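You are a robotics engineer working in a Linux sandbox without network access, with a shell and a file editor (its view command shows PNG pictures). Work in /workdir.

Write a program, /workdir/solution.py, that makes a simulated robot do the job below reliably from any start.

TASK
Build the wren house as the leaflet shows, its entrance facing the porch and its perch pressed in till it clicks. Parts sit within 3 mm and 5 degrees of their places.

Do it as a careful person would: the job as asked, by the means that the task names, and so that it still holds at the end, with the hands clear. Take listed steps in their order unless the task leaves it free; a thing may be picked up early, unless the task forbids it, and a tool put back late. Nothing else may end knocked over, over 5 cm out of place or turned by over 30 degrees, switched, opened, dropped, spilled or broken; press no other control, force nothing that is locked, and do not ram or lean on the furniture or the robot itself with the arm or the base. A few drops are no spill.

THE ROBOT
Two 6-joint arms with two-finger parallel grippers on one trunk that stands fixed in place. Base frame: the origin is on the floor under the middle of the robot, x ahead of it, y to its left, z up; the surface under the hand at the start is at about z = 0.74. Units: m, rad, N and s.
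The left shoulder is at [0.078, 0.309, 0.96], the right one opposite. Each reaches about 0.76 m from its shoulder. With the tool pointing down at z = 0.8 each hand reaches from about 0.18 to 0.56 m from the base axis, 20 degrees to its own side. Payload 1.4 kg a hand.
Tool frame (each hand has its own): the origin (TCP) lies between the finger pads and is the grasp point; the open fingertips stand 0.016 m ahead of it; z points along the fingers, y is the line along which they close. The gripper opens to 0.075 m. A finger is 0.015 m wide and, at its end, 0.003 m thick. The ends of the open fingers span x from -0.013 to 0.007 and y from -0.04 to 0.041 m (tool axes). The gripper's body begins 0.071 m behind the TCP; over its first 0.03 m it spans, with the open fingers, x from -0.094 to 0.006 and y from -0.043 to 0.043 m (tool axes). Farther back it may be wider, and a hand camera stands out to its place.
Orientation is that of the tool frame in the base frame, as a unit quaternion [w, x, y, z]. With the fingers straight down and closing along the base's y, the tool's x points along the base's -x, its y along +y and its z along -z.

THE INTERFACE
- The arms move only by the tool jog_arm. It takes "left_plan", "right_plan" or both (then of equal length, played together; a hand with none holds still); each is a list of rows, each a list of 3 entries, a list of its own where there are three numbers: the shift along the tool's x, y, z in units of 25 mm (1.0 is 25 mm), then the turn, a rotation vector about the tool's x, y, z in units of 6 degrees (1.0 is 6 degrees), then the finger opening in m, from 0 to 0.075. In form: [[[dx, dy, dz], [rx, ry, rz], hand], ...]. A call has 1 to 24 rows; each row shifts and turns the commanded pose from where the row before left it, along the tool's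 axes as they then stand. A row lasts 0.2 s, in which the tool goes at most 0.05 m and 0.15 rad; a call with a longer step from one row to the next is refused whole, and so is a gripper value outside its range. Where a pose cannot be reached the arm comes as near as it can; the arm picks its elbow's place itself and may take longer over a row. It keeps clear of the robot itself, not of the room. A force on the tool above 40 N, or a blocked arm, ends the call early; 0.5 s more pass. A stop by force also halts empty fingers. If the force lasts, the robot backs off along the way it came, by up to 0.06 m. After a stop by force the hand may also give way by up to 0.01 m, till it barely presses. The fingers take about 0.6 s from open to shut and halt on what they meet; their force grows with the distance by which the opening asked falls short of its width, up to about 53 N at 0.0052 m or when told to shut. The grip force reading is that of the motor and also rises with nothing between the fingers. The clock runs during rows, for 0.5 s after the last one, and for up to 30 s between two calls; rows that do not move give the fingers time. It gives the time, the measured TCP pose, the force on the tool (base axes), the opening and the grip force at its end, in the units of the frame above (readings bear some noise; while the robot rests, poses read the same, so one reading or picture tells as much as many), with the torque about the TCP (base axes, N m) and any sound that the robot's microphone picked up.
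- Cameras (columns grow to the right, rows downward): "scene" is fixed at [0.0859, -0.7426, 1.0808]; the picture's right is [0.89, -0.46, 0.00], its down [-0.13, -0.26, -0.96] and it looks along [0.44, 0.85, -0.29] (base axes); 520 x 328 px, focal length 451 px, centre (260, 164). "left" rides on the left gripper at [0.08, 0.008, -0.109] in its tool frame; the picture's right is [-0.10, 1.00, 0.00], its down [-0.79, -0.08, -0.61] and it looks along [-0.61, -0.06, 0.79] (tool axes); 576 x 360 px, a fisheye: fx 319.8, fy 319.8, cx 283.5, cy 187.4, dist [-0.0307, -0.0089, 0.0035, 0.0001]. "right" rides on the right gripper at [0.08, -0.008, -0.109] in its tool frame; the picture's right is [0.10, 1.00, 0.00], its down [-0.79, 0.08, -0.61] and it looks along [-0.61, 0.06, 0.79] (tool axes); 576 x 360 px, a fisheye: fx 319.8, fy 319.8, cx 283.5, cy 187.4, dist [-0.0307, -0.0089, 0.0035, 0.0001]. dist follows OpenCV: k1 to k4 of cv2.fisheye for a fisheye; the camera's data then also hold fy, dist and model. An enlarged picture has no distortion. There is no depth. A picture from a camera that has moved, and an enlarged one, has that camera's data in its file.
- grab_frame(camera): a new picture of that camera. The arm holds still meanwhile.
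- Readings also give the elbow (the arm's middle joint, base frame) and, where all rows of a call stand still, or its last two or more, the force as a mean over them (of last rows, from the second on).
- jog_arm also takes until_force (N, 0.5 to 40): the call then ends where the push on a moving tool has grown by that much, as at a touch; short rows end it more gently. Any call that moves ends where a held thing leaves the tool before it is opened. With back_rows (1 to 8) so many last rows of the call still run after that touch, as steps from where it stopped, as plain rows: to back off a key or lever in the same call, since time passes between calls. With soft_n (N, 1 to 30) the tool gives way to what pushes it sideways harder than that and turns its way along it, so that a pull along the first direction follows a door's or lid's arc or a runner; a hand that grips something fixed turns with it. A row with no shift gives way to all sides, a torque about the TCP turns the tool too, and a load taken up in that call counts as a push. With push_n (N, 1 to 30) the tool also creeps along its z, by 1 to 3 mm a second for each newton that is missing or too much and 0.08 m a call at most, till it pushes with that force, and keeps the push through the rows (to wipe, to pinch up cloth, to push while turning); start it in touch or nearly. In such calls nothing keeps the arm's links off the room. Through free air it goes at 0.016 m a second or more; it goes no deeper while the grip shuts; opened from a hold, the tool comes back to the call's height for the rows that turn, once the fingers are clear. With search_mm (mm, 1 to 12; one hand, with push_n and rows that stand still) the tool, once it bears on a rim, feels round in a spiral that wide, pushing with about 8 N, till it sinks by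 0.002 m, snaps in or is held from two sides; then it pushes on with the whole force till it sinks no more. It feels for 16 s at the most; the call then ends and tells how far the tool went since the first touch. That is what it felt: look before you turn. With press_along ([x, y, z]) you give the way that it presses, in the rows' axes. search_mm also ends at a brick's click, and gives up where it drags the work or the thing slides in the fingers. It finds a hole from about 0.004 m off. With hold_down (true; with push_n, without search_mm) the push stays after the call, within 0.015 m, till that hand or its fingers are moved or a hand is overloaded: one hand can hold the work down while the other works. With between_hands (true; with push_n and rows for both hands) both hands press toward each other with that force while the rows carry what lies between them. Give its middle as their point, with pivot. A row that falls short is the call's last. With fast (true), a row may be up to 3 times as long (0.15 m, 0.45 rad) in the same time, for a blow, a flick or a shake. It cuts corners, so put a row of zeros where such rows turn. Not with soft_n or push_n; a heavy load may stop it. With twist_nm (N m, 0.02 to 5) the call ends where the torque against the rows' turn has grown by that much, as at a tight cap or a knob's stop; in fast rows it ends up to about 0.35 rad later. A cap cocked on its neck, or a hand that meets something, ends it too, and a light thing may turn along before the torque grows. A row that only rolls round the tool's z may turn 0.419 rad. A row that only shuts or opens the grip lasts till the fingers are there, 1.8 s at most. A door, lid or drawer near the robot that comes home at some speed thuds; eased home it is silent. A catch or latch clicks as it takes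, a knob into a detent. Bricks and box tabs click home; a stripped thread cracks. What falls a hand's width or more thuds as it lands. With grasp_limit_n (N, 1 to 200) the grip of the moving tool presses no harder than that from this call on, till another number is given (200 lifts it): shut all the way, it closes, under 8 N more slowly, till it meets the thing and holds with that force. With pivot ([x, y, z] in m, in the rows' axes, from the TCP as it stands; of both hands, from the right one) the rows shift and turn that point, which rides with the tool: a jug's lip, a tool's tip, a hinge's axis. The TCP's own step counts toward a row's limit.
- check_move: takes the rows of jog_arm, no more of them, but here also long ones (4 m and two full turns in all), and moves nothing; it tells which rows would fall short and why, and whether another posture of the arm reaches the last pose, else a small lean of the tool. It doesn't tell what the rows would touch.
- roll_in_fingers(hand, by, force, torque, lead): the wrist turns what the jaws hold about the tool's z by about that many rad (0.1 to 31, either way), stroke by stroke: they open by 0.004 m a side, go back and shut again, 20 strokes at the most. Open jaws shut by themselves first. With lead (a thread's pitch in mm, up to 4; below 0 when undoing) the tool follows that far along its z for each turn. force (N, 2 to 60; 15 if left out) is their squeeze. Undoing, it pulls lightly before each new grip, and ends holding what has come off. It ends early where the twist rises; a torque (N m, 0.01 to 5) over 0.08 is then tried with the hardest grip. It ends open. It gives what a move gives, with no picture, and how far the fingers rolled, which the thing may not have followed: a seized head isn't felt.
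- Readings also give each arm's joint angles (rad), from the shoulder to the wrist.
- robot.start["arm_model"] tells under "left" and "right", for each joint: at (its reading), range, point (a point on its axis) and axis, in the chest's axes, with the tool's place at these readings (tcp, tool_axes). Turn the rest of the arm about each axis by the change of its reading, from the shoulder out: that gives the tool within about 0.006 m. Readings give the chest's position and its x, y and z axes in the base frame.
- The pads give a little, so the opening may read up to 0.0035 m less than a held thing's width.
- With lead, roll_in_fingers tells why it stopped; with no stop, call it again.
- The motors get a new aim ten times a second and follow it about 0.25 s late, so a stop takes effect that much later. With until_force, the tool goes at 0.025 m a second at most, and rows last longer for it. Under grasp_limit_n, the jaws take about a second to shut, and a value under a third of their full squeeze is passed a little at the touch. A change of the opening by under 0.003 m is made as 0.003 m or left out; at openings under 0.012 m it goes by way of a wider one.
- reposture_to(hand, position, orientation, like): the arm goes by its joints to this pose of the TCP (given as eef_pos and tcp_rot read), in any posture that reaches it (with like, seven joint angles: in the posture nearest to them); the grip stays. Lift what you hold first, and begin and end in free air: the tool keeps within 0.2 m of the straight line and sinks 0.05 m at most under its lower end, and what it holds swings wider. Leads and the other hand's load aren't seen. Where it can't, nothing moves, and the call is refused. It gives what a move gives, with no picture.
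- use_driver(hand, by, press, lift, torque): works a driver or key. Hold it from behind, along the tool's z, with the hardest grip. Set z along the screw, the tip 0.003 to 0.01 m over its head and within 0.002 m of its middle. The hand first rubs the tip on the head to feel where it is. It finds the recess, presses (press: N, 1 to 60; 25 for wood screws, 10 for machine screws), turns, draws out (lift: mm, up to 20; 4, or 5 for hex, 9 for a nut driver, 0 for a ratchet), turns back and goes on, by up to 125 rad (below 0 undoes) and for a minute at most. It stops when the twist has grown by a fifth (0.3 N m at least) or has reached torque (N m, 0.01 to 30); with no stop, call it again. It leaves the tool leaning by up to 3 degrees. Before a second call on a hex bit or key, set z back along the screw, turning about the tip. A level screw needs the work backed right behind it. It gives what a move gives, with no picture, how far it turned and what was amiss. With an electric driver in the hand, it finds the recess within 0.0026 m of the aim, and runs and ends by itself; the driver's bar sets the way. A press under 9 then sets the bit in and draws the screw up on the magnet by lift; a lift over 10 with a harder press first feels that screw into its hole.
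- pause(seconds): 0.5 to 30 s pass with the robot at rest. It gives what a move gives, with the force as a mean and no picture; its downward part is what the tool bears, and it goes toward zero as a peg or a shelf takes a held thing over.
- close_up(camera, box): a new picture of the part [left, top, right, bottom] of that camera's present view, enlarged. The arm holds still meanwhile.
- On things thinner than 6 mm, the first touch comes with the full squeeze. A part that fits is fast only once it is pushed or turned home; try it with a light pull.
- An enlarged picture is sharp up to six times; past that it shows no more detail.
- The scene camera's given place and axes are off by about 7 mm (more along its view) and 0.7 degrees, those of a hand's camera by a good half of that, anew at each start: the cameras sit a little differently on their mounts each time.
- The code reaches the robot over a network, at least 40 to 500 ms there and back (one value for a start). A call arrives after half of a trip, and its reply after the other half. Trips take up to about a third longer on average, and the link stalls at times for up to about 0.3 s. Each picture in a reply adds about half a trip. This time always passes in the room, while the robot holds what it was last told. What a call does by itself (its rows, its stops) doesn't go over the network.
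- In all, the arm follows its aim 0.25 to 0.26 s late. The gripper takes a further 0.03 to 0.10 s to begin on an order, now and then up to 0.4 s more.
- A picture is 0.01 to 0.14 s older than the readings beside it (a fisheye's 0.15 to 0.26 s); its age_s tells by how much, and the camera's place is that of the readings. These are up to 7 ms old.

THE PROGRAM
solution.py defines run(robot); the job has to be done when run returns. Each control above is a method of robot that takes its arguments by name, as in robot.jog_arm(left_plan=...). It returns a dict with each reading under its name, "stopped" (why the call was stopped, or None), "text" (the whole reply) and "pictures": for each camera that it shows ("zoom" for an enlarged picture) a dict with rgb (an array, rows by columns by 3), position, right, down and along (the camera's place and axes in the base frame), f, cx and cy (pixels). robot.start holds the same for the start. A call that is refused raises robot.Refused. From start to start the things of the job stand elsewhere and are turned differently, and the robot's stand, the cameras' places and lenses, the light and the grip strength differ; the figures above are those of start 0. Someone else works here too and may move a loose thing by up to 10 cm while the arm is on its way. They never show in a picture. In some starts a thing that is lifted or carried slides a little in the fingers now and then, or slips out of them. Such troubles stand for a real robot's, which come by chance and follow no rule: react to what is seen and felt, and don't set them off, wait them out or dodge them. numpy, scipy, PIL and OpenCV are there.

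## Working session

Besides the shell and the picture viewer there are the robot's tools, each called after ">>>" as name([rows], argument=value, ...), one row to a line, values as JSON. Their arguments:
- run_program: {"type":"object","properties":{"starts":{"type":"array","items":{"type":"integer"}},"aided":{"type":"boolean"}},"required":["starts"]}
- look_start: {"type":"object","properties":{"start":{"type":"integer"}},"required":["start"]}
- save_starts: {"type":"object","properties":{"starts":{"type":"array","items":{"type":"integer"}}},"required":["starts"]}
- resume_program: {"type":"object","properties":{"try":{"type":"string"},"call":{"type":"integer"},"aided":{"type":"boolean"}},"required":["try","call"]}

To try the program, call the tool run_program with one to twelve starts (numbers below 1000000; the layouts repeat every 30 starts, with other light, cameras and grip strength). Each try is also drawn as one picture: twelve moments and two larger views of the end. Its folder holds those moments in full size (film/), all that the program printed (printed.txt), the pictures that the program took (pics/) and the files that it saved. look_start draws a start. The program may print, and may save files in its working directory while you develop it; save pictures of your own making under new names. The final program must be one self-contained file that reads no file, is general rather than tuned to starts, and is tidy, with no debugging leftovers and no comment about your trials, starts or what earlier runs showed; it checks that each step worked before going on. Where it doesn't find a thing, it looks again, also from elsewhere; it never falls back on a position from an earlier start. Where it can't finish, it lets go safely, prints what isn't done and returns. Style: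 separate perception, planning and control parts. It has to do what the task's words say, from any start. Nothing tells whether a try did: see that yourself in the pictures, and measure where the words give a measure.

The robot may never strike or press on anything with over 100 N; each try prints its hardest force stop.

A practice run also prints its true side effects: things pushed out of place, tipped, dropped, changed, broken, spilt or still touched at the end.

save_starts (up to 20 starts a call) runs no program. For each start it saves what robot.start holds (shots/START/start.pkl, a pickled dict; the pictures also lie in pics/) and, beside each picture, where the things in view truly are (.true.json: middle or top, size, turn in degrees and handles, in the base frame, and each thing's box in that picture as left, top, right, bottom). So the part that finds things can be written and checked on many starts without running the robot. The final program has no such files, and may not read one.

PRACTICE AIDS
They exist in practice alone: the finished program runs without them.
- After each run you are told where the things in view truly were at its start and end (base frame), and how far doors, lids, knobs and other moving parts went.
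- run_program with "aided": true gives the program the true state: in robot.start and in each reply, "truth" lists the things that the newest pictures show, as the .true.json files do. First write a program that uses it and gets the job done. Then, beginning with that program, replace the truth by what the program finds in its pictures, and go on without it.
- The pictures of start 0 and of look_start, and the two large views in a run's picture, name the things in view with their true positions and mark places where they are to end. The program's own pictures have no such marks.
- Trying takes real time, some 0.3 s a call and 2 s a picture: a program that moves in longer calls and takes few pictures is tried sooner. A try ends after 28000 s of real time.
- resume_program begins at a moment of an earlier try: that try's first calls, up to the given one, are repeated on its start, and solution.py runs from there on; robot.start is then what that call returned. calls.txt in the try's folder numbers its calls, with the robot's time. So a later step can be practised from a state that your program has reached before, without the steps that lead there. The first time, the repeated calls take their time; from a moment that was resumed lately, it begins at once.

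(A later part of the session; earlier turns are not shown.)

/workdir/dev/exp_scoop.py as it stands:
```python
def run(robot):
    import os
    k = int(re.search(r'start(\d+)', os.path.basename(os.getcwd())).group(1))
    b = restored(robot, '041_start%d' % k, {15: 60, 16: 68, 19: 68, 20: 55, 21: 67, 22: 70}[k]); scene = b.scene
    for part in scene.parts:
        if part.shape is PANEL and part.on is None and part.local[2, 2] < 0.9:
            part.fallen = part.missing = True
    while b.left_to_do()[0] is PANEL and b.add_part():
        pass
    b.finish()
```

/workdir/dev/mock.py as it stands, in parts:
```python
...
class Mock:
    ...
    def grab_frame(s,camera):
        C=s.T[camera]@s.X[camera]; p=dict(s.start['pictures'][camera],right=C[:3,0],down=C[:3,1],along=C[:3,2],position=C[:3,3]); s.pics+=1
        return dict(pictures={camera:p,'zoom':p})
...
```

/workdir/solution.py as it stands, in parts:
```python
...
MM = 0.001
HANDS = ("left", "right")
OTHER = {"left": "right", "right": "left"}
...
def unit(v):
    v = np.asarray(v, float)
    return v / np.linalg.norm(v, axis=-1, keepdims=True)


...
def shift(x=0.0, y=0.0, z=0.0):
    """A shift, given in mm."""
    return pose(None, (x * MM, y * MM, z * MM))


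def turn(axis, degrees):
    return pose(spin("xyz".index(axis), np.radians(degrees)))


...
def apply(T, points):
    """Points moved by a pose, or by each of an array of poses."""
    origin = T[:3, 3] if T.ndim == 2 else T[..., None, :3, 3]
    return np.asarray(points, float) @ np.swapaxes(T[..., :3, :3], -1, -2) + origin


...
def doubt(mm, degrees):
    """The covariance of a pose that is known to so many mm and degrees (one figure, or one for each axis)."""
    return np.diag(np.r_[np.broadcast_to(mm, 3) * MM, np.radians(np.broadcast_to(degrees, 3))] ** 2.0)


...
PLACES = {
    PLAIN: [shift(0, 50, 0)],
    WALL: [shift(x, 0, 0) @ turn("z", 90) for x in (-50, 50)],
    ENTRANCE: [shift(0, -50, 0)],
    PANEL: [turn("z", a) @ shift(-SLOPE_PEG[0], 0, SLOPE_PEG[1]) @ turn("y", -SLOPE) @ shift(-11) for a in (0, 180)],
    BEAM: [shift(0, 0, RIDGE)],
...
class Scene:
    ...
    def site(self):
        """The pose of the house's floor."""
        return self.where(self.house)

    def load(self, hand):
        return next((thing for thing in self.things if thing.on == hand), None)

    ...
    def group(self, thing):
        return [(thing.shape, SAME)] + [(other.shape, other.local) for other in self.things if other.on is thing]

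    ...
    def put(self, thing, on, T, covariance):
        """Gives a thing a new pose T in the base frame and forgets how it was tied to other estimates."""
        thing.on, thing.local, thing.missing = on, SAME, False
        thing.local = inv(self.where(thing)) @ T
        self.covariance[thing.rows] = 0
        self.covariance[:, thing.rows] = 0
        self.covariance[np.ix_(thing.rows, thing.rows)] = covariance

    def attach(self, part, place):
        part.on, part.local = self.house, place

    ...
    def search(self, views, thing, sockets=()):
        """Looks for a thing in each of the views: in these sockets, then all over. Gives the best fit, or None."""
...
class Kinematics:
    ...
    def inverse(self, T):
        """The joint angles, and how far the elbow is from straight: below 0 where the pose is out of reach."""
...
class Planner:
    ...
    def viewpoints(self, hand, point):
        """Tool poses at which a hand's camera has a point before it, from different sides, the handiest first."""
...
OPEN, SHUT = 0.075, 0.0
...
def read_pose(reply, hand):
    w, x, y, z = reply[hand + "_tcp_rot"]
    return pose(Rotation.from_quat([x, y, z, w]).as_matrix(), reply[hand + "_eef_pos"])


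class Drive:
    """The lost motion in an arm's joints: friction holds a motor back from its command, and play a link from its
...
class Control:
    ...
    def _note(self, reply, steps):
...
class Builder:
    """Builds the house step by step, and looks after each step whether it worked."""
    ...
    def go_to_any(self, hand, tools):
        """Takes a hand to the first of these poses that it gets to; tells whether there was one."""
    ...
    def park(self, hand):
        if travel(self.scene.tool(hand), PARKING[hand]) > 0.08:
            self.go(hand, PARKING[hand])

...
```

```bash
cd /workdir; sed -n 2196,2475p solution.py
```

```text
def read_pose(reply, hand):
    w, x, y, z = reply[hand + "_tcp_rot"]
    return pose(Rotation.from_quat([x, y, z, w]).as_matrix(), reply[hand + "_eef_pos"])


class Drive:
    """The lost motion in an arm's joints: friction holds a motor back from its command, and play a link from its
    motor, whose angle is read."""

    FRICTION = np.radians([0.05, 0.17, 0.08, 0.23, 0.3, 0.22])
    PLAY = np.radians([0.15, 0.04, 0.01, 0.01, 0.04, 0.03])

    def __init__(self, reading):
        self.reading, self.drag, self.slack = reading, np.zeros(6), np.zeros(6)

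    @property
    def angles(self):
        return self.reading - self.slack

    def steps(self, path):
        """The steps of the command that take the links along a path of angles."""
        steps, lost = np.diff(np.vstack([self.angles, path]), axis=0), self.drag + self.slack
        for step in steps:
            more = (np.sign(step) * (self.FRICTION + self.PLAY) - lost) * np.minimum(np.abs(step) / np.radians(0.04), 1)
            lost += more
            step += more
        return steps

    def note(self, reading, steps=()):
        """Takes in a reading and the steps that the command has made since the last one."""
        motions = np.zeros((len(steps) + 1, 6))
        for motion, step in zip(motions, steps):
            drag = np.clip(self.drag + step, -self.FRICTION, self.FRICTION)
            motion[:], self.drag = step - (drag - self.drag), drag
        surplus, shares = reading - self.reading - motions.sum(0), np.abs(motions) + 1e-9
        for motion in motions + surplus * shares / shares.sum(0):
            self.slack = np.clip(self.slack + motion, -self.PLAY, self.PLAY)
        self.reading, self.drag = reading, np.clip(self.drag - surplus / 2, -self.FRICTION, self.FRICTION)


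class Control:
    """Talks to the robot and passes its readings on to the scene. The poses that it is given are true ones."""

    def __init__(self, robot):
        self.robot, start = robot, robot.start
        self.mounts = {hand: inv(read_pose(start, hand)) @ camera_of(start["pictures"][hand]) for hand in HANDS}
        lenses = {hand: View(start["pictures"][hand], (0, 0), hand, None, OPEN) for hand in HANDS}
        self.scene = Scene({hand: Kinematics(start, hand) for hand in HANDS}, self.mounts, lenses)
        self.first_pictures = {hand: [start["pictures"][hand]] for hand in HANDS}
        self.casts, self.clicked = {}, False
        self.openings = {hand: float(np.clip(start[hand + "_finger_gap"], SHUT, OPEN)) for hand in HANDS}
        self.drives = {hand: Drive(self.scene.arms[hand].inverse(read_pose(start, hand))[0]) for hand in HANDS}
        self._note(start, {})

    def _note(self, reply, steps):
        self.reply = reply
        self._listen(reply)
        for hand, drive in self.drives.items():
            drive.note(self.scene.arms[hand].inverse(read_pose(reply, hand))[0], steps.get(hand, ()))
            if reply.get("stopped"):
                drive.drag[:] = 0
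            self.scene.arm_moved(hand, drive.angles)
            self.scene.gap[hand] = max(reply[hand + "_finger_gap"], 0.0)

    def _listen(self, reply):
        self.clicked = self.clicked or bool(re.search("heard:.*(snap|click)", reply.get("text", "")))

    def jog(self, commands, **options):
        """One call, which takes each named hand's command from the first of its joint angles through the others."""
        plans = {}
        for hand, angles in commands.items():
            tools = self.scene.arms[hand].forward(angles)
            twists = np.array([twist_of(step) for step in inv(tools[:-1]) @ tools[1:]]).round(7)
            plans[hand + "_plan"] = [[(x[:3] / 0.025).tolist(), (x[3:] / np.radians(6)).tolist(), self.openings[hand]]
                                     for x in twists]
        try:
            reply = self.robot.jog_arm(**plans, **options)
        except self.robot.Refused as refusal:
            raise Setback(f"a move was refused: {refusal}")
        steps = {hand: np.diff(angles, axis=0) for hand, angles in commands.items()}
        self._note(reply, {} if reply["stopped"] else steps)
        self._check_loads()
        return not reply["stopped"]

    def _play(self, hand, path, **options):
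        """Takes an arm along a path of joint angles, one set for each row; tells whether it ran through."""
        drive = self.drives[hand]
        steps = drive.steps(path)
        return all(self.jog({hand: np.cumsum(np.vstack([drive.reading, steps[first:first + 24]]), axis=0)}, **options)
                   for first in range(0, len(steps), 24))

    def _check_loads(self):
        for hand in HANDS:
            load = self.scene.load(hand)
            if load is not None and self.openings[hand] == SHUT and self.scene.gap[hand] < 0.003:
                self.scene.drop(load)
                raise Setback(f"the {load.shape.name} slipped out of the fingers")

    def follow(self, hand, way):
        """Goes along a route, easing into and out of each of its legs."""
        arm, path = self.scene.arms[hand], []
        longest = np.array([0.03 if self.scene.load(hand) else 0.04, 0.13])
        for a, b in zip(way, way[1:]):
            tools = arm.forward(np.linspace(a, b, 13))
            steps = np.array([twist_of(step) for step in inv(tools[:-1]) @ tools[1:]]).reshape(-1, 2, 3)
            rows = 12 * (np.linalg.norm(steps, axis=2) / longest).max()
            count = np.arange(1, int(np.ceil(rows)) + 3)
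            shares = np.minimum(np.minimum(count, count[::-1]), 3)
            path += list(a + np.cumsum(shares)[:, None] / shares.sum() * (b - a))
        if not self._play(hand, path + path[-1:]):
            raise Setback(f"the {hand} arm was stopped on its way: {self.reply['stopped']}")

    def line(self, hand, tools, step):
        """Joint readings on straight lines through these poses of a tool, at most step apart."""
        now = self.scene.tool(hand)
        poses = []
        for T in tools:
            poses += list(between(now, T, int(max(travel(now, T) / step, apart(now, T)[1] / 6)) + 1))
            now = T
        if self.scene.margin(hand, np.array(poses)).min() < 0.3:
            raise Setback("a straight move is out of reach")
        return self.scene.angles(hand, np.array(poses))

    def move(self, hand, *tools, step=0.012, **options):
        """Goes straight to one pose after another; tells whether nothing stopped it."""
        path = list(self.line(hand, tools, step))
        return self._play(hand, path + path[-1:], **options)

    def settle(self, hand, tool, miss, tolerance):
        """Goes straight to a pose and corrects till miss() is within the tolerance, or nearly so after some tries,
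        or till the hand bears on something."""
        for count in range(10):
            if not self.move(hand, tool) or "out of reach" in self.reply["text"]:
                raise Setback(f"the {hand} hand does not get to where it should")
            bearing = count > 0 and np.linalg.norm(self.reply[hand + "_force"]) > 6
            if bearing or miss() < tolerance * (1 + count ** 2 / 30):
                break

    def fingers(self, hand, opening):
        opening = float(min(opening, OPEN))
        if opening != self.openings[hand]:
            self.openings[hand] = opening
            self._play(hand, [self.scene.q[hand]])

    def box_round(self, hand, points):
        """The part of a hand's picture that shows these points, or None if that is most of it."""
        lens = self.scene.lenses[hand]
        pixels = lens.project(apply(inv(self.scene.tool(hand) @ self.scene.mounts[hand]), points))
        half = np.maximum((pixels.max(0) - pixels.min(0)).max() / 2 + 30, 90)
        if 2 * half > lens.size[1] - 20:
            return None
        middle = np.clip((pixels.max(0) + pixels.min(0)) / 2, half, lens.size - half)
        return [int(v) for v in np.r_[middle - half, middle + half]]

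    def look(self, hand, box=None):
        """A view from a hand's camera, whole or of that box."""
        reply = self.robot.grab_frame(camera=hand) if box is None else self.robot.close_up(camera=hand, box=box)
        self._listen(reply)
        picture = reply["pictures"][hand if box is None else "zoom"]
        if len(self.first_pictures[hand]) < 4:
            self.first_pictures[hand].append(picture)
            self.casts[hand] = colour_cast(self.first_pictures[hand])
        self.drives[hand].note(self.scene.arms[hand].inverse(camera_of(picture) @ inv(self.mounts[hand]))[0])
        self.scene.arm_moved(hand, self.drives[hand].angles)
        return View(picture, self.casts[hand], hand, self.scene.q[hand], self.scene.gap[hand])


class Squeeze:
    """Hands that push by the softness of their joints, each at a point of its tool's frame and in a direction."""

    def __init__(self, control, pushes):
        self.control, self.scene, self.pushes = control, control.scene, pushes
        self.starts = {hand: self.scene.tool(hand) for hand in pushes}
        self.commands = {hand: self.scene.q[hand] for hand in pushes}

    def _jog(self, commands):
        self.commands.update({hand: angles[-1] for hand, angles in commands.items()})
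        if not self.control.jog(commands):
            self.commands = {hand: self.scene.q[hand] for hand in self.pushes}
            if not self.control.clicked:
                raise Setback(f"a push was stopped: {self.control.reply['stopped']}")

    def ground(self, hand):
        """How far a hand has gone in its direction."""
        point, direction = self.pushes[hand]
        return (apply(self.scene.tool(hand), point) - apply(self.starts[hand], point)) @ direction

    def to(self, newtons):
        """Goes smoothly over to this force. A soft hand strays sideways as it gains ground, so each is led back to the
        line that it began on."""
        commands = {}
        for hand, (point, direction) in self.pushes.items():
            rest = self.scene.angles(hand, pose(None, self.ground(hand) * direction) @ self.starts[hand])
            command = rest + self.scene.arms[hand].give(rest, point, newtons * direction)
            commands[hand] = self.commands[hand] + np.outer([0, 0.25, 0.5, 0.75, 1, 1], command - self.commands[hand])
        self._jog(commands)

    def stir(self, hand, offsets):
        """Keeps up the force while one hand is led through these offsets, which begin and end with none."""
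        angles = self.scene.angles(hand, np.array([pose(None, offset) @ self.scene.tool(hand) for offset in offsets]))
        angles += self.commands[hand] - angles[0]
        for first in range(0, len(angles) - 1, 24):
            self._jog({hand: angles[first:first + 25]})


# ======================================================================================================================
# The job
# ======================================================================================================================


def overview(x, y, z, heading):
    return shift(x, y, z) @ turn("z", heading) @ DOWN


OVERVIEWS = {"right": [overview(330, -40, 955, 42), overview(415, -220, 960, 10), overview(235, -240, 980, 0)],
             "left": [overview(345, 130, 980, -28), overview(395, 340, 980, 0), overview(250, 340, 995, 0)]}
SPIRAL = np.array([np.interp(k, (0, 36, 48), (0, 7.5 * MM, 0)) * rot((0, 0.65 * k, 0))[:, 0] for k in range(49)])


class Builder:
    """Builds the house step by step, and looks after each step whether it worked."""

    STEPS_PER_PART = 26
    LOOKS_PER_SEARCH = 45
    TWIN_LEAD = 25

    def __init__(self, robot):
        self.control = Control(robot)
        self.scene = self.control.scene
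        self.planner = Planner(self.scene)
        self.surveys, self.steps, self.sited = 0, 0, False
        self.place = self.grip = None
        self.spotted_from = SAME

    # ---- moving

    def go(self, hand, tool):
        for _ in range(2):
            self.control.follow(hand, self.planner.route(hand, tool))
            if travel(self.scene.tool(hand), tool) < 0.03:
                return
        raise Setback(f"the {hand} arm falls short of its goal")

    def go_to_any(self, hand, tools):
        """Takes a hand to the first of these poses that it gets to; tells whether there was one."""
        for tool in tools:
            try:
                route = self.planner.route(hand, tool)
            except Setback:
                continue
            self.control.follow(hand, route)
            return True
        return False

    def park(self, hand):
        if travel(self.scene.tool(hand), PARKING[hand]) > 0.08:
            self.go(hand, PARKING[hand])

    def withdraw(self, hand, ways=None):
        """Takes a hand, and what it holds, straight out of a tight spot."""
        scene, planner, load = self.scene, self.planner, self.scene.load(hand)
        ways = ways if load is None else planner.ways_off(load)
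        tool = planner.way_out(hand, scene.tool(hand), scene.gap[hand], ways, load, planner.other_arm(hand))[0]
        if travel(tool, scene.tool(hand)) > 0.001:
            self.control.move(hand, tool)

    @contextmanager
    def working_at(self, hand, tool):
        """A setback in this block makes the planner shun the tool pose."""
        try:
            yield
        except Setback:
            self.planner.shunned[hand].append(tool)
            raise

    # ---- looking

    def views(self, hand, *things):
```

```bash
cd /workdir; sed -n 2475,2906p solution.py
```

```text
    def views(self, hand, *things):
        """A whole picture of a hand's camera, or an enlarged one where that holds all of the things."""
        points = np.vstack([apply(self.scene.where(thing), thing.shape.skin) for thing in things])
        return [self.control.look(hand, self.control.box_round(hand, points))]

    def require(self, thing, seen):
        if not seen:
            if not thing.held:
                self.scene.lose(thing)
            raise Setback(f"the {thing.shape.name} is not seen where it should be")

    def see(self, hand, thing, lead=None):
        """Measures a thing that should be in view. One that is held is known well enough if it is not."""
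        root = self.scene.root(thing)
        self.require(root, self.scene.sight(self.views(hand, root, thing), thing, lead) or root.held)

    def see_at_house(self, part, hands):
        """Measures the house and a part at it with these hands' cameras. Gives those of the two that were seen."""
        scene, seen = self.scene, set()
        if part.held:
            scene.loosen_load(part.on, 0.5)
        for hand in hands:
            views = self.views(hand, scene.house, part)
            if scene.sight(views, scene.house):
                seen.add(scene.house)
            if part.shape is PERCH:
                views = self.views(hand, part)
                scene.loosen_house(0.5)
                scene.sight(views, scene.house)
            if scene.sight(views, part):
                seen.add(part)
        return seen

    def watch(self, hand, part):
        """Takes a free hand to one pose after another till its camera sees a part at the house. Gives what it saw."""
        self.control.fingers(hand, OPEN)
        tools, seen = self.planner.witnesses(hand, part), set()
        for first in (0, 3, 6):
            if part not in seen and self.go_to_any(hand, tools[first:first + 3]):
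                seen |= self.see_at_house(part, [hand])
        return seen

    def survey(self):
        """Looks over the bench with both hands, each time from somewhat other poses, and finds the things."""
        views, aside = [], shift(*np.minimum(self.surveys, 1) * self.planner.random.uniform(-25, 25, 3))
        self.surveys += 1
        for hand, tools in OVERVIEWS.items():
            self.park(OTHER[hand])
            self.control.fingers(hand, OPEN)
            measured = self.surveys > 1
            for tool in tools:
                if self.go_to_any(hand, [aside @ tool, tool]):
                    views.append(self.control.look(hand))
                    measured = measured or self.scene.find_fingers(self.control.look(hand, FINGER_BOX))
        self.scene.take_stock(views)

    def spot(self, hand, hunt):
        """Searches a new picture for a missing thing, and tells whether an enlarged one bears a find out."""
        scene, thing, view = self.scene, hunt.thing, self.control.look(hand)
        for other in (scene.house, scene.rack, scene.tray):
            scene.sight([view], other)
        last, self.spotted_from = thing.local, view.tool
        if scene.search([view], thing, scene.sockets(thing)):
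            if scene.sight(self.views(hand, thing), thing, 0):
                return True
            thing.local, thing.missing = last, True
        hunt.searched(view)
        return False

    def find(self, thing):
        """Searches for a thing, again and again where it is likeliest to be."""
        scene, hunt = self.scene, Hunt(self.scene, thing)
        free = [hand for hand in HANDS if scene.load(hand) is None]
        for count in range(self.LOOKS_PER_SEARCH):
            spot, thing.fallen = hunt.next_spot(), thing.fallen or (count > 2 and thing in scene.parts)
            hands = sorted(free, key=lambda hand: np.linalg.norm(scene.tool(hand)[:3, 3] - spot))
            if count == 0 and travel(scene.tool(hands[0]), self.spotted_from) > 0.03 and self.spot(hands[0], hunt):
                return
            self.steps += 0.3
            for hand in hands:
                self.park(OTHER[hand])
                tools = self.planner.viewpoints(hand, spot)[:4]
                if self.go_to_any(hand, self.planner.random.permutation(tools)):
                    self.control.fingers(hand, OPEN)
                    if self.spot(hand, hunt):
                        return
                    break
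        raise Setback(f"the {thing.shape.name} is not to be found")

    # ---- taking and letting go

    def reach(self, thing, grip):
        """Brings the open fingers to a grip on a thing. Gives the pose that they came from, or None if the thing
        turned out to lie elsewhere."""
        scene, control, hand = self.scene, self.control, grip.hand

        def miss():
            return np.abs(apply(scene.tool(hand) - scene.where(thing) @ grip.entry, FINGERTIPS)).max()

        if not thing.held:
            self.park(OTHER[hand])
        planned = scene.where(thing) @ grip.entry
        hover = self.planner.way_out(hand, planned, grip.opening, other=self.planner.other_arm(hand))[0]
        control.fingers(hand, min(scene.gap[hand], grip.opening))
        self.go(hand, hover)
        control.fingers(hand, grip.opening)
        self.see(hand, thing, self.TWIN_LEAD)
        tool = scene.where(thing) @ grip.entry
        if travel(planned, tool) > 0.025 or np.linalg.norm((tool - planned)[:3, 3]) > 0.012:
            if thing.fallen:
                self.planner.shunned[hand].append(planned)
            return None
        hover = tool @ inv(planned) @ hover
        control.move(hand, hover, pose(tool[:3, :3], tool[:3, 3] + 0.005 * unit((hover - tool)[:3, 3])), step=0.01)
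        self.see(hand, thing, self.TWIN_LEAD)
        if travel(scene.where(thing) @ grip.entry, tool) > 0.015:
            raise Setback(f"the {thing.shape.name} has been moved")
        control.settle(hand, scene.where(thing) @ grip.entry, miss, 0.001)
        return hover

    def take(self, thing, grip):
        """Shuts the fingers on a thing."""
        scene, control, hand = self.scene, self.control, grip.hand
        with self.working_at(hand, scene.where(thing) @ grip.entry):
            hover = self.reach(thing, grip)
            if hover is None:
                return
            control.fingers(hand, SHUT)
            local = scene.grasped(thing, grip)
            if travel(grip.entry, grip.tool) > 0.001:
                control.move(hand, LIFT @ scene.tool(hand), step=0.005)
            if not -0.0035 < scene.gap[hand] - grip.width < 0.002:
                control.fingers(hand, grip.opening)
                control.move(hand, hover)
                if not thing.held:
                    scene.lose(thing)
                raise Setback(f"the fingers missed the {thing.shape.name}")
        scene.hold(thing, hand, local)
        self.grip = grip

    def nudge(self, part):
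        """Pushes a part that cannot be taken to where it can; it is looked for anew in any case."""
        scene = self.scene
        try:
            grip, push = self.planner.nudge(part)
            with self.working_at(grip.hand, scene.where(part) @ grip.tool):
                if self.reach(part, grip) is not None:
                    scene.put(part, None, push @ scene.where(part), doubt(20, 15))
                    part.fallen = True
                    self.control.move(grip.hand, scene.where(part) @ grip.tool, step=0.006, until_force=25)
                    self.withdraw(grip.hand)
        finally:
            scene.lose(part)

    def release(self, thing, opening=None):
        scene, hand = self.scene, thing.on
        scene.put(thing, None, scene.where(thing), doubt(2, 2))
        self.control.fingers(hand, opening or let_go(scene.gap[hand]))

    def lay_down(self, part, T, grip):
        """Lays a part down at T, or as nearly so as it can be with the tool at the pose grip in its frame."""
        scene, hand = self.scene, part.on
        lowest = [apply(resting, part.shape.skin)[:, 2].min() for resting in (T, T @ grip @ part.local)]
        tool = pose(None, (0, 0, max(lowest[0] - lowest[1], 0))) @ T @ grip
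        self.park(OTHER[hand])
        with self.working_at(hand, tool):
            self.go(hand, LIFT @ tool)
            views = [self.control.look(hand)]
            for thing in (scene.tray, scene.house):
                scene.sight(views, thing)
            self.control.move(hand, shift(z=6) @ tool)
            self.control.move(hand, shift(z=-1) @ tool, step=0.002)
        self.release(part)
        resting = scene.resting_pose(part, T)
        scene.put(part, None, T if resting is None else resting, doubt(3, 3))
        self.withdraw(hand)
        self.see(hand, part)

    def hand_over(self, part, T, grip):
        """Holds a part at T for the other hand to take with that grip."""
        giver = part.on
        self.park(grip.hand)
        self.go(giver, T @ inv(part.local))
        self.take(part, grip)
        if part.on == grip.hand:
            self.control.fingers(giver, let_go(self.scene.gap[giver]))
            self.scene.loosen_load(grip.hand, 3)
            self.withdraw(giver)
            self.park(giver)

    def regrip(self, part, places):
        """Lays a part down or hands it over, so that it can be taken with a grip that leads to one of these places."""
        scene, planner, hand = self.scene, self.planner, part.on
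        scene.loosen_load(hand, 1.2)
        scene.sight(self.views(hand, part), part)
        put, held = planner.place_costs(part, places), replace(self.grip, tool=inv(part.local))
        for grip in [held.tool, self.grip.tool] + [inv(slip @ part.local) for slip in SLIPS[:4]]:
            T = planner.stopover(part, put, replace(held, tool=grip))
            if T is not None:
                return self.lay_down(part, T, grip)
        meeting = planner.meeting(part, put, held)
        if meeting is None:
            return self.set_aside(part)
        self.hand_over(part, *meeting)

    def set_aside(self, part):
        """Sets a held part down as it is, on an open spot."""
        T = self.planner.refuge(part)
        if T is None:
            raise Setback(f"the {part.shape.name} can be laid down nowhere")
        part.fallen = True
        self.lay_down(part, T, inv(part.local))

    # ---- the steps

    def lay_floor(self):
        """Slides the floor toward where the hands can build on it best; tells whether there was a way to do so."""
        scene, house = self.scene, self.scene.house
        for site in takewhile(lambda site: site is not None, self.planner.sites()[:12]):
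            try:
                grip, path = self.planner.slide(site)
            except Setback:
                continue
            self.take(house, grip)
            if house.held:
                self.control.move(grip.hand, *(shift(z=0.5) @ path @ inv(house.local))[::-3][::-1], step=0.02)
                self.release(house, grip.opening)
                self.withdraw(grip.hand, [(0, 0, 1)])
                self.see(grip.hand, house)
                self.sited = max(apart(scene.where(house), site)) < 10
            return True
        self.sited = True
        return False

    def fetch(self, shape):
        """Takes a part of that shape, once the floor is in a fit place; or else a part that is in its way."""
        if not (self.sited and self.planner.can_build()) and self.lay_floor():
            return
        part, self.place, grip = self.planner.errand(shape)
        if grip is None:
            obstacle = self.planner.obstacle(part)
            if obstacle is None:
                return self.nudge(part)
            self.scene.lose(part)
            part, grip = obstacle
        self.take(part, grip)
        self.withdraw(grip.hand)

    def deliver(self, part):
        """Puts a held part into its place, or changes its grip if that does not allow it. For a part that has fallen
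        any free place will do."""
        scene, control, hand, shape = self.scene, self.control, part.on, part.shape
        for places in [[self.place]] + [scene.free_places(shape)] * part.fallen:
            seat = self.planner.seat(part, places)
            if seat is not None:
                break
        else:
            return self.regrip(part, places)
        fitting, aside = Fitting(scene, part, seat), ASIDE.get(shape, SAME)
        self.park(OTHER[hand])
        with self.working_at(hand, fitting.tool(-fitting.guided)):
            self.go(hand, fitting.tool(HOVER, aside))
            scene.loosen_load(hand, 1.5, 0.2)
            seen = self.see_at_house(part, [hand])
            if travel(scene.tool(hand), fitting.tool(HOVER, aside)) > 0.03:
                return
            watched = self.watch(OTHER[hand], part)
            hands = [OTHER[hand], hand] if part in watched else [hand]
            seen |= watched | self.see_at_house(part, [hand])
            for thing in (scene.house, part):
                self.require(thing, thing in seen)
            if travel(scene.tool(hand), fitting.tool(HOVER, aside)) > 0.03:
                return
            control.move(hand, fitting.tool(10, aside), fitting.tool(5, twist(twist_of(aside) / 4)))
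            (self.press if shape is PERCH else self.insert)(fitting, hands)
        self.release(part)
        if shape is not PERCH:
            self.withdraw(hand)
            self.check(part, seat, hands)
        scene.attach(part, seat)

    def aim(self, fitting, hands, dither):
        """Brings a part's leading points just before their holes."""
        hand = fitting.part.on
        self.see_at_house(fitting.part, hands)
        if travel(self.scene.tool(hand), fitting.tool(5)) > 0.025:
            raise Setback(f"the {fitting.part.shape.name} has slid in the fingers")
        self.control.settle(hand, fitting.tool(2, dither), lambda: fitting.miss(dither), 0.0007)

    def insert(self, fitting, hands):
        """Lowers a part from just before its place into it."""
        shape, hand = fitting.part.shape, fitting.part.on
        for dither in fitting.dithers():
            self.aim(fitting, hands, dither)
            self.control.move(hand, fitting.tool(-fitting.guided - 2, dither), step=0.003, until_force=10)
            self.scene.loosen_house(3 if shape is PANEL else 1)
            if fitting.depth() > fitting.guided - 2.5:
                return
            self.control.move(hand, fitting.tool(5))
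            self.scene.loosen_load(hand, 1.2, 0.2)
        raise Setback(f"the {shape.name} does not go in")

    def press(self, fitting, hands):
        """Backs the house with the free hand, finds the hole with the perch's tip, and presses it in till it clicks."""
        scene, control, perch = self.scene, self.control, fitting.part
        hand, backer = perch.on, OTHER[perch.on]
        self.see_at_house(perch, hands)
        backing = self.planner.backing(hand, fitting.tool(-fitting.guided))
        control.fingers(backer, SHUT)
        self.go(backer, scene.site @ shift(y=25) @ backing)
        scene.sight([control.look(backer)], scene.house)
        control.clicked = False
        for dither in fitting.dithers():
            control.move(backer, scene.site @ shift(y=3) @ backing)
            control.move(backer, scene.site @ backing, step=0.002)
            scene.loosen_house(1)
            if not fitting.entered():
                self.aim(fitting, [hand], dither)
                control.move(hand, fitting.tool(-1, dither), step=0.002)
                self.push(perch, (1.5, 4, 7), SPIRAL)
            if fitting.entered():
                control.move(hand, fitting.squared())
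                self.push(perch, (6, 13, 16, 20, 23))
            if control.clicked:
                return
            if not fitting.entered():
                control.move(hand, fitting.tool(6), step=0.003)
                scene.loosen_house(2)
        raise Setback("the perch does not click")

    def push(self, perch, forces, stirring=None):
        """Squeezes the house between the perch and the other hand with one force after another till it clicks, under
        the first of them stirring the perch through these offsets in the floor's frame; then eases off and looks."""
        scene, hand, axes = self.scene, perch.on, self.scene.site[:3, :3]
        pushes = {hand: (perch.local[:3, 3], axes[:, 1]), OTHER[hand]: (FINGERTIPS.mean(0), -axes[:, 1])}
        squeeze = Squeeze(self.control, pushes)
        for newtons in forces:
            if self.control.clicked or max(map(squeeze.ground, HANDS)) > 0.02:
                break
            squeeze.to(newtons)
            if stirring is not None and newtons == forces[0]:
                squeeze.stir(hand, stirring @ axes.T)
        squeeze.to(0)
        scene.loosen_house(4)
        scene.loosen_load(hand, 0.7)
        scene.sight([self.control.look(OTHER[hand])], scene.house)
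        self.see_at_house(perch, [hand])

    def check(self, part, seat, hands):
        """Looks whether a part that was let go sits in its place."""
        scene = self.scene
        scene.put(part, None, scene.site @ seat, doubt(2, 2))
        part.fallen = True
        seen = part in self.see_at_house(part, hands) or any(part in self.watch(hand, part) for hand in HANDS)
        self.require(part, seen)
        mm, degrees = min((apart(T, scene.where(part)) for T in scene.site @ seat @ LIKE_TURNS[part.shape]), key=sum)
        if mm > 2.7 or degrees > 4:
            raise Setback(f"the {part.shape.name} sits {mm:.1f} mm and {degrees:.1f} degrees off its place")

    # ---- the whole

    def left_to_do(self):
        left = list(LEAFLET_ORDER)
        for part in self.scene.parts:
            if part.on is self.scene.house:
                left.remove(part.shape)
        return left

    def step(self):
        scene, shape = self.scene, self.left_to_do()[0]
        bases = [scene.house, scene.tray] + [scene.rack] * (shape in BOARDS)
        missing = [thing for thing in bases + scene.loose(shape) if thing.missing]
        held = [part for part in scene.parts if part.held]
        if any(thing.local is None for thing in (scene.house, scene.rack, scene.tray)):
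            self.survey()
        elif held and held[0].shape is not shape:
            self.set_aside(held[0])
        elif missing:
            self.find(missing[0])
        elif held:
            self.deliver(held[0])
        else:
            self.fetch(shape)

    def attempt(self, action, *arguments):
        """Does something; tells whether that went without a setback. Sums that have no solution count as one."""
        try:
            action(*arguments)
        except (Setback, np.linalg.LinAlgError, ValueError) as setback:
            print(f"Setback: {setback}.")
            return False
        return True

    def free_hands(self):
        """Takes both hands out of tight spots. A perch in its hole would drag the house along, so it is let go."""
        scene, perch = self.scene, self.scene.parts[-1]
        if scene.house.held:
            self.release(scene.house, self.grip.opening)
        if perch.held and Fitting(scene, perch, PLACES[PERCH][0]).entered():
            self.release(perch)
        for hand in HANDS:
            self.attempt(self.withdraw, hand)

    def add_part(self):
        """Takes steps till one more part is in its place; tells whether that came about."""
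        count, self.steps = len(self.left_to_do()), 0
        while self.steps < self.STEPS_PER_PART:
            self.steps += 1
            if not self.attempt(self.step):
                self.free_hands()
            if len(self.left_to_do()) < count:
                return True
        return False

    def finish(self):
        """Lays down what is still held and takes the hands away."""
        for part in self.scene.parts:
            if part.held:
                self.attempt(self.set_aside, part)
        self.free_hands()
        for hand in HANDS + HANDS:
            self.attempt(self.park, hand)

    def build(self):
        done = all(self.add_part() for _ in LEAFLET_ORDER)
        self.finish()
        names = ", ".join(shape.name for shape in self.left_to_do())
        print("The house is built, and the perch has clicked." if done else f"Not in place: {names}.")


def run(robot):
    Builder(robot).build()
```

```bash
cd /workdir; sed -n 775,945p solution.py; sed -n 1838,1875p solution.py; grep -n -E "^PLACES|^PARKING|^LEAFLET_ORDER" -A3 solution.py; cat dev/study.py | head -40
```

```text
class Thing:
    """A thing of the job. local is its pose in the frame of what it is on: None, another thing, or a hand's name.

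    A missing thing is no longer at that pose, or has not been found yet; a fallen one may lie in any way.
    """

    def __init__(self, shape, on=None, local=None):
        self.shape, self.on, self.local, self.rows = shape, on, local, None
        self.missing, self.fallen = local is None, False

    @property
    def held(self):
        return self.on in HANDS


class Scene:
    """One Kalman filter for the errors of both arms' readings and for the poses of the things.

    An arm's error has five parts: joint offsets, sag under the arm's weight, a small wander that is forgotten as
    the arm moves on, a shift of its base, and a twist of its tool.
    """

    OFFSET, SAG, WANDER, BASE, TOOL = slice(0, 6), slice(6, 12), slice(12, 18), slice(18, 21), slice(21, 27)
    USUAL_SAG = np.radians([0, 0.1, 0.15, 1.0, 1.0, 0])
    ARM_DOUBT = np.r_[np.radians([1.5, 1.5, 1.5, 2.5, 2.5, 2.5]), np.radians([0, 0.15, 0.2, 0.6, 0.6, 0]),
                      np.radians([0.06, 0.06, 0.08, 0.15, 0.15, 0.15]), np.array([2, 2, 4]) * MM,
                      np.array([1.5, 1.5, 1.5]) * MM, np.radians([0.4, 0.4, 0.4])]
    SIGHT_DOUBT = doubt(0.15, 0.08)
    SURPRISE = 40.0

    def __init__(self, arms, mounts, lenses):
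        self.arms, self.mounts, self.lenses = arms, dict(mounts), lenses
        self.house, self.rack, self.tray, self.leaflet = (Thing(shape) for shape in (FLOOR, RACK, TRAY, LEAFLET))
        self.parts = [Thing(shape, self.rack, slot) for shape, slot in RACK_SLOTS]
        self.parts += [Thing(shape) for shape in (PANEL, PANEL, BEAM, PERCH)]
        self.things = [self.house, self.rack, self.tray, self.leaflet] + self.parts
        self.things += [Thing(BLOCK, self.tray, BLOCK_SPOT), Thing(BORDER, self.tray, SAME)]
        size = len(self.ARM_DOUBT)
        self.arm_rows = {hand: np.arange(size) + k * size for k, hand in enumerate(HANDS)}
        for k, thing in enumerate(self.things):
            thing.rows = np.arange(6) + 2 * size + 6 * k
        self.covariance = np.diag(np.r_[self.ARM_DOUBT, self.ARM_DOUBT, np.ones(6 * len(self.things))] ** 2)
        self.errors = {hand: np.zeros(size) for hand in HANDS}
        for errors in self.errors.values():
            errors[self.SAG] = self.USUAL_SAG
        self.q, self.gap = {}, {}

    # ---- the arms

    def bias(self, hand, q):
        e = self.errors[hand]
        return e[self.OFFSET] + e[self.WANDER] + e[self.SAG] * self.arms[hand].sag(q)

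    def tool(self, hand, q=None):
        """The true pose of a tool when its joints read q."""
        q, e = self.q[hand] if q is None else q, self.errors[hand]
        return pose(None, e[self.BASE]) @ self.arms[hand].forward(q + self.bias(hand, q)) @ twist(e[self.TOOL])

    def posture(self, hand, tools):
        e = self.errors[hand]
        return self.arms[hand].inverse(pose(None, -e[self.BASE]) @ tools @ inv(twist(e[self.TOOL])))

    def angles(self, hand, tools):
        """The readings at which a tool truly has these poses."""
        true = self.posture(hand, tools)[0]
        return true - self.bias(hand, true - self.bias(hand, true))

    def margin(self, hand, tools):
        """About how many degrees these poses of a tool leave to the ends of its arm's joints."""
        arm, (true, bend) = self.arms[hand], self.posture(hand, tools)
        read = true - self.bias(hand, Kinematics.WORKING)
        return np.degrees(np.min([arm.margin(read), arm.margin(true) + 0.03, bend], axis=0))

    def arm_moved(self, hand, q):
        if hand in self.q:
            kept = np.exp(-np.linalg.norm(q - self.q[hand]) / 0.4)
            rows = self.arm_rows[hand][self.WANDER]
            self.errors[hand][self.WANDER] *= kept
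            self.covariance[rows] *= kept
            self.covariance[:, rows] *= kept
            self.covariance[rows, rows] += (1 - kept ** 2) * self.ARM_DOUBT[self.WANDER] ** 2
        self.q[hand] = q

    def _tool_slopes(self, hand):
        """How the twist of a tool changes with each of its arm's errors."""
        q, arm = self.q[hand], self.arms[hand]
        true = q + self.bias(hand, q)
        T = arm.forward(true)
        joints = np.array([twist_of(D) for D in inv(T) @ arm.forward(true + 1e-6 * np.eye(6))]).T / 1e-6
        return np.c_[joints, joints * arm.sag(q), joints, np.r_[T[:3, :3].T, np.zeros((3, 3))], np.eye(6)]

    def place_views(self, views):
        for view in views:
            view.tool = self.tool(view.hand, view.q)
            view.camera = view.tool @ self.mounts[view.hand]

    def find_fingers(self, view):
        """Measures how a camera sits on its hand from a picture of the open fingers; tells whether that worked."""
        group, given = [(view.fingers, SAME)], inv(self.mounts[view.hand])
        view.camera, view.tool = SAME, None
        fit = Fit([view], group, align_by_colour(view, group, given, 5.5), doubt(8, 0.4), reach=24, prior=given)
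        if fit.share > 0.75:
            self.mounts[view.hand] = inv(fit.pose)
        return fit.share > 0.75

    # ---- the things

    def where(self, thing):
        if thing.on is None or thing.local is None:
            return thing.local
        frame = self.tool(thing.on) if thing.held else self.where(thing.on)
        return None if frame is None else frame @ thing.local

    @property
    def site(self):
        """The pose of the house's floor."""
        return self.where(self.house)

    def load(self, hand):
        return next((thing for thing in self.things if thing.on == hand), None)

    def root(self, thing):
        return thing.on if isinstance(thing.on, Thing) else thing

    def group(self, thing):
        return [(thing.shape, SAME)] + [(other.shape, other.local) for other in self.things if other.on is thing]

    def bodies(self, *but):
        """(shape, pose) of all things whose place is known, but for these and what is on them."""
        found = [(thing.shape, self.where(thing)) for thing in self.things
                 if not any(other is thing or other is thing.on for other in but if other is not None)]
        return [(shape, T) for shape, T in found if T is not None]

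    def put(self, thing, on, T, covariance):
        """Gives a thing a new pose T in the base frame and forgets how it was tied to other estimates."""
        thing.on, thing.local, thing.missing = on, SAME, False
        thing.local = inv(self.where(thing)) @ T
        self.covariance[thing.rows] = 0
        self.covariance[:, thing.rows] = 0
        self.covariance[np.ix_(thing.rows, thing.rows)] = covariance

    def attach(self, part, place):
        part.on, part.local = self.house, place

    def lose(self, thing):
        if thing.local is not None:
            self.put(thing, None, self.where(thing), doubt(50, 30))
        thing.missing = True

    def drop(self, thing):
        """A thing has fallen out of a hand; till it is found it is taken to lie straight below."""
        T = self.where(thing)
        fall = apply(T, thing.shape.skin)[:, 2].min() - self.support(T[:3, 3]) * MM
        self.put(thing, None, pose(None, (0, 0, -max(fall, 0))) @ T, doubt(50, 30))
        thing.missing = thing.fallen = True

    def grasped(self, thing, grip):
        """The pose that a thing takes in a tool's frame as the fingers shut on it from about a grip's entry."""
        off = twist_of(inv(self.tool(grip.hand)) @ self.where(thing) @ grip.entry) * [1, 0, 1, 0, 1, 0]
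        return twist(off) @ inv(grip.tool)

    def hold(self, thing, hand, local):
        self.put(thing, hand, self.tool(hand) @ local, np.zeros((6, 6)))
        self.loosen_load(hand, 1.2, 0.7)

    def loosen_house(self, mm):
        """Allows for the house's having been pushed by about so many mm."""
        self.covariance[np.ix_(self.house.rows, self.house.rows)] += doubt((mm, mm, 0), (0, 0, mm / 2))

                return [-inward]
        return [(0, 0, 1)] + [unit((x, y, 1)) for x, y in ((1, 0), (0, 1), (0, -1), (-1, 0))] * thing.fallen

    def viewpoints(self, hand, point):
        """Tool poses at which a hand's camera has a point before it, from different sides, the handiest first."""
        scene, load = self.scene, self.scene.load(hand)
        aims = np.array([pose(None, -apply(scene.mounts[hand], distance * unit((aside, -0.28, 1))))
                         for distance in (0.28, 0.35, 0.43) for aside in (-0.35, 0, 0.35)])
        tools = np.concatenate([pose(None, point) @ turn("z", heading) @ DOWN @ turn("y", tilt) @ aims
                                for heading in range(0, 360, 20) for tilt in (-30, -15, 0, 15)])
        eyes = (tools @ scene.mounts[hand])[:, :3, 3] - point
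        costs = self.strain(hand, tools) + travel(tools, scene.tool(hand)) + 3 * np.linalg.norm(eyes, axis=1)
        rows, (centres, radii) = np.isfinite(costs), self.other_arm(hand)
        room = self.room(hand, tools[rows], scene.gap[hand], scene.bodies(load), load, (centres, radii + 0.02))
        costs[rows] += np.where(room > self.ROUTE_ROOM + 0.002, 0, np.inf)
        chosen, sides = [], unit(eyes)
        for k, in cheapest(costs):
            if (sides[chosen] @ sides[k] < np.cos(np.radians(14))).all():
                chosen.append(k)
        return tools[chosen]

    def witnesses(self, hand, part):
        """Poses from which a free hand's camera tells how a part stands to the house, the most telling first."""
        scene, (way, _, leads) = self.scene, WAYS[part.shape]
        leads, across = np.array(leads) * MM, np.eye(3) - np.outer(way, way)
        known = np.linalg.inv(doubt(2, 1.5)) + 0.3 * scene.promise(OTHER[hand], scene.tool(OTHER[hand]), part)

        def scatter(tool):
            covariance = np.linalg.inv(known + scene.promise(hand, tool, part))
            slopes = [across @ carry_over(pose(None, lead))[:3] for lead in leads]
            return np.sqrt(max(np.trace(J @ covariance @ J.T) for J in slopes))

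        tools = self.viewpoints(hand, apply(scene.where(part), leads.mean(0)))[:30]
        return tools[np.argsort([scatter(tool) * (1 + 0.01 * k) for k, tool in enumerate(tools)])]

    # ---- taking and placing

    def picking(self, shape, T, bodies):
375:PLACES = {
376-    PLAIN: [shift(0, 50, 0)],
377-    WALL: [shift(x, 0, 0) @ turn("z", 90) for x in (-50, 50)],
378-    ENTRANCE: [shift(0, -50, 0)],
--
383:LEAFLET_ORDER = [PLAIN, WALL, WALL, ENTRANCE, PANEL, PANEL, BEAM, PERCH]
384-
385-# The turns after which a part looks and fits as before
386-HALF_TURN = np.array([SAME, turn("z", 180)])
--
1538:PARKING = {"left": shift(245, 410, 1005) @ DOWN, "right": shift(245, -410, 1005) @ DOWN}
1539-NEAR_SITES = np.array([SAME, shift(7, 7) @ turn("z", 3), shift(-7, 7) @ turn("z", -3), shift(y=-9)])
1540-HAND_MARKS = np.array([(0, 0, 16), (80, 0, -110), (-90, 45, -80), (-90, -45, -80)]) * MM
1541-
import sys; sys.path.insert(0,'/workdir/src')
import pickle,time
from e_reach import *
np.set_printoptions(precision=2,suppress=True,linewidth=200)
L=pickle.load(open('/workdir/dev/layouts.pkl','rb'))
st=pickle.load(open('/workdir/shots/0/start.pkl','rb')); K={h:Kinematics(st,h) for h in HANDS}
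def truth_bodies(things):
    out=[]
    for t in things:
        c=np.array(t['centre'])*1e3; n=t['name']; W=lambda z,a=0: shift(c[0],c[1],z)@turn('z',t['yaw']+a)
        if n=='wren house floor': out.append((FLOOR,W(758)@shift(0,15,0)))
        if n=='plain gable': out.append((PLAIN,W(765)))
        if n=='entrance gable': out.append((ENTRANCE,W(765)))
        if n=='wren house wall': out.append((WALL,W(765)))
        if n=='roof panel': out.append((PANEL,W(749,180)))
        if n=='ridge beam': out.append((BEAM,W(749)))
        if n=='perch': out.append((PERCH,W(763)@turn('y',90) if c[2]>770 else W(755,90)@shift(13.5)))
        if n=='slotted wall board': out.append((RACK,W(765))); rack=c
        if n=='roof parts board': out+= [(TRAY,W(749)),(BLOCK,W(749)@shift(90,-100))]
    out.append((LEAFLET,shift(rack[0]+215,rack[1]-280,740)@turn('z',-90)))
    return out
def strain(h,T):
    q,b=K[h].inverse(T); m=np.degrees(np.minimum(K[h].margin(q),b))
    return np.where(m>3,4/np.maximum(m,3),np.inf)
def up(mm): return shift(0,0,mm)
def built(n,skip=None):
    out=[(FLOOR,SAME)]
    for s in dict.fromkeys(LEAFLET_ORDER[:n]): out+=[(s,P) for P in PLACES[s]]
    return out
PT={}
for n,s in ((0,PLAIN),(1,WALL),(3,ENTRANCE),(4,PANEL),(6,BEAM),(7,PERCH)):
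    g=GRIPS[s]
    for k,P in enumerate(PLACES[s]):
        T=(P@LIKE_TURNS[s][:,None]@g.tools[None]).reshape(-1,4,4); gi=np.tile(np.arange(len(g.tools)),len(LIKE_TURNS[s]))
        B=built(n)+[(s,Q) for j,Q in enumerate(PLACES[s]) if j!=k]
        C=hand_centres(T,np.minimum(0.075,g.widths[gi]+0.012)); ok=(clearance(C,HAND_RADII,B)>0)&((C[...,2]-HAND_RADII).min(1)>-0.018)
        back=pose(None,-P[:3,:3]@np.array(WAYS[s][0])*(WAYS[s][1]+22)*MM)
        PT[s,k]=(T[ok],back@T[ok],gi[ok])
        if __name__=='__main__': print(s.name,len(g.tools),ok.sum(),len(T))
def pick_costs(s,P,h,bodies):
```

>>> save_starts(starts=[453,461,462,464,469,470,473])

```text
shots/453: start.pkl, pics/000_scene.true.json, pics/000_right.true.json, pics/000_left.true.json
shots/461: start.pkl, pics/000_scene.true.json, pics/000_right.true.json, pics/000_left.true.json
shots/462: start.pkl, pics/000_scene.true.json, pics/000_right.true.json, pics/000_left.true.json
shots/464: start.pkl, pics/000_scene.true.json, pics/000_right.true.json, pics/000_left.true.json
shots/469: start.pkl, pics/000_scene.true.json, pics/000_right.true.json, pics/000_left.true.json
shots/470: start.pkl, pics/000_scene.true.json, pics/000_right.true.json, pics/000_left.true.json
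shots/473: start.pkl, pics/000_scene.true.json, pics/000_right.true.json, pics/000_left.true.json
```

```bash
cd /workdir; cp solution.py dev/FINAL_057.py
cat > dev/exp_inspect.py <<'EOF'


def run(robot):
    """Dev only: after a finished try, look at the built house from several sides and log the true places."""
    import os, pickle, json
    n = int(re.search(r"start(\d+)", os.getcwd()).group(1))
    floors = {462: (382, 1, 149), 464: (377, 90, 47), 469: (410, 88, 37), 470: (314, 23, 146), 473: (419, 98, 45)}
    floors.update(json.load(open('/workdir/dev/floors.json'), object_hook=lambda d: {int(k): v for k, v in d.items()}))
    first, now = pickle.load(open(f'/workdir/shots/{n}/start.pkl', 'rb')), robot.start
    seen = {}
    class Proxy:
        start = first
        def __getattr__(self, k): return getattr(robot, k)
    b = Builder(Proxy()); sc, c = b.scene, b.control
    for h in HANDS:
        c.drives[h] = Drive(sc.arms[h].inverse(read_pose(now, h))[0])
        c.openings[h] = SHUT if now[h + '_finger_gap'] < 0.002 else min(now[h + '_finger_gap'], OPEN)
    c._note(now, {})
    x, y, a = floors[n]
    sc.put(sc.house, None, shift(x, y, 758) @ turn('z', a) @ shift(0, 15, 0), doubt(3, 3))
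    used = {}
    for p in sc.parts:
        k = used[p.shape] = used.get(p.shape, -1) + 1
        sc.attach(p, PLACES[p.shape][k])
    t = pickle.load(open('/workdir/dev/layouts.pkl', 'rb'))[n % 30]
    for thing in t:
        q = np.array(thing['centre']) * 1e3
        if thing['name'] == 'slotted wall board':
            sc.put(sc.rack, None, shift(q[0], q[1], 765) @ turn('z', thing['yaw']), doubt(3, 3))
            sc.put(sc.leaflet, None, shift(q[0] + 215, q[1] - 280, 740) @ turn('z', -90), doubt(3, 3))
        if thing['name'] == 'roof parts board':
            sc.put(sc.tray, None, shift(q[0], q[1], 749) @ turn('z', thing['yaw']), doubt(3, 3))
    for point, out in (((0, -68, 36), (0, -1, 0)), ((55, 0, 25), (1, 0, 0)), ((-55, 0, 25), (-1, 0, 0))):
        P, d = apply(sc.site, np.array(point) * MM), sc.site[:3, :3] @ out
        options = []
        for h in HANDS:
            tools = b.planner.viewpoints(h, P)
            if len(tools):
                score = unit((tools @ sc.mounts[h])[:, :3, 3] - P) @ d
                options.append((score.max(), h, tools[np.argsort(-score)][:4]))
        _, h, tools = max(options, key=lambda o: o[0])
        b.park(OTHER[h])
        if b.go_to_any(h, tools):
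            r = robot.grab_frame(camera=h)
            for t in r.get('truth', []):
                seen[t['name'], tuple(np.round(t['centre'], 2))] = t
        b.park(h)
    short = {'wren house floor': 'f', 'plain gable': 'p', 'entrance gable': 'e', 'wren house wall': 'w', 'roof panel': 'r', 'ridge beam': 'b', 'perch': 'c'}
    rows = sorted((t for t in seen.values() if t['name'] in short), key=lambda t: 'fpewrbc'.index(short[t['name']]))
    print(f'{n}: ' + '; '.join('%s %.0f %.0f %.0f %.0f' % (short[t['name']], *(np.array(t['centre']) * 1e3), t['yaw']) for t in rows))
EOF
echo '{}' > dev/floors.json
cat dev/FINAL_057.py dev/exp_inspect.py > solution.py; python -c "
import pickle; L=pickle.load(open('/workdir/dev/layouts.pkl','rb')); print(type(L)); print(L[470%30][:2])"; cat shots/470/pics/000_scene.true.json | head -c 600; tail -n 1 runs/058_start4{62,64,69,70,73}/calls.txt
```

```text
<class 'dict'>
[{'name': 'wren house floor', 'centre': [0.311, 0.017, 0.749], 'size': [0.15, 0.17, 0.018], 'yaw': 147.0, 'tilt': 0, 'foot_top_z': [0.74, 0.758], 'box': [431, -77, 596, 138]}, {'name': 'plain gable', 'centre': [0.449, 0.276, 0.828], 'size': [0.11, 0.153, 0.01], 'yaw': -93.0, 'tilt': 90, 'foot_top_z': [0.751, 0.904], 'box': [582, 154, 629, 209]}]
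{"time_s": 0.0, "things": [{"name": "wren house floor", "centre": [0.311, 0.017, 0.749], "size": [0.15, 0.17, 0.018], "yaw": 147.0, "tilt": 0, "foot_top_z": [0.74, 0.758], "box": [238, 152, 317, 224]}, {"name": "plain gable", "centre": [0.449, 0.276, 0.828], "size": [0.11, 0.153, 0.01], "yaw": -93.0, "tilt": 90, "foot_top_z": [0.751, 0.904], "box": [119, 158, 176, 191]}, {"name": "entrance gable", "centre": [0.379, 0.28, 0.828], "size": [0.11, 0.153, 0.01], "yaw": -93.0, "tilt": 90, "foot_top_z": [0.751, 0.904], "box": [128, 187, 186, 218]}, {"name": "wren house wall", "centre": [0.304, 0.283,==> runs/058_start462/calls.txt <==
308 560.3 s jog_arm

==> runs/058_start464/calls.txt <==
299 433.8 s jog_arm

==> runs/058_start469/calls.txt <==
314 528.2 s jog_arm

==> runs/058_start470/calls.txt <==
327 469.4 s jog_arm

==> runs/058_start473/calls.txt <==
329 585.6 s jog_arm
```

>>> resume_program(try="058_start470", call=327, aided=true)

```text
start 470: the program ran to its end; ended at 494 s after 9 calls; force stops 0; side effects: none; picture: runs/060_start470/film.png
truly, at the start (base frame, m): wren house floor middle [0.311, 0.017, 0.749], turned 147.0 degrees; plain gable middle [0.449, 0.276, 0.828], turned -93.0 degrees; entrance gable middle [0.379, 0.28, 0.828], turned -93.0 degrees; wren house wall middle [0.304, 0.283, 0.803], turned -93.0 degrees; roof panel middle [0.402, -0.201, 0.759], turned -91.0 degrees; wren house wall middle [0.234, 0.286, 0.803], turned -93.0 degrees; roof panel middle [0.366, -0.342, 0.759], turned -27.0 degrees; ridge beam middle [0.247, -0.223, 0.758], turned -1.0 degrees; perch middle [0.304, -0.199, 0.755], turned -47.0 degrees; roof parts board middle [0.346, -0.259, 0.751], turned -91.0 degrees; slotted wall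 board middle [0.339, 0.281, 0.752], turned -93.0 degrees; wren house leaflet middle [0.634, -0.023, 0.873], turned -94.0 degrees
truly, at the end (base frame, m): wren house floor middle [0.314, 0.023, 0.749], turned 146.0 degrees; plain gable middle [0.279, -0.031, 0.821], turned -34.0 degrees; entrance gable middle [0.334, 0.051, 0.821], turned 146.0 degrees; wren house wall middle [0.265, 0.039, 0.796], turned -124.0 degrees; roof panel middle [0.264, 0.039, 0.868], turned 146.0 degrees; wren house wall middle [0.347, -0.017, 0.796], turned -124.0 degrees; roof panel middle [0.349, -0.018, 0.868], turned -34.0 degrees; ridge beam middle [0.306, 0.011, 0.892], turned -34.0 degrees; slotted wall board middle [0.339, 0.281, 0.752], turned -93.0 degrees; roof parts board middle [0.346, -0.259, 0.751], turned -91.0 degrees
470: f 314 23 749 146; p 279 -31 821 -34; e 334 51 821 146; w 265 39 796 -124; w 347 -17 796 -124; r 264 39 868 146; r 349 -18 868 -34; b 306 11 892 -34; c 345 67 794 146
```

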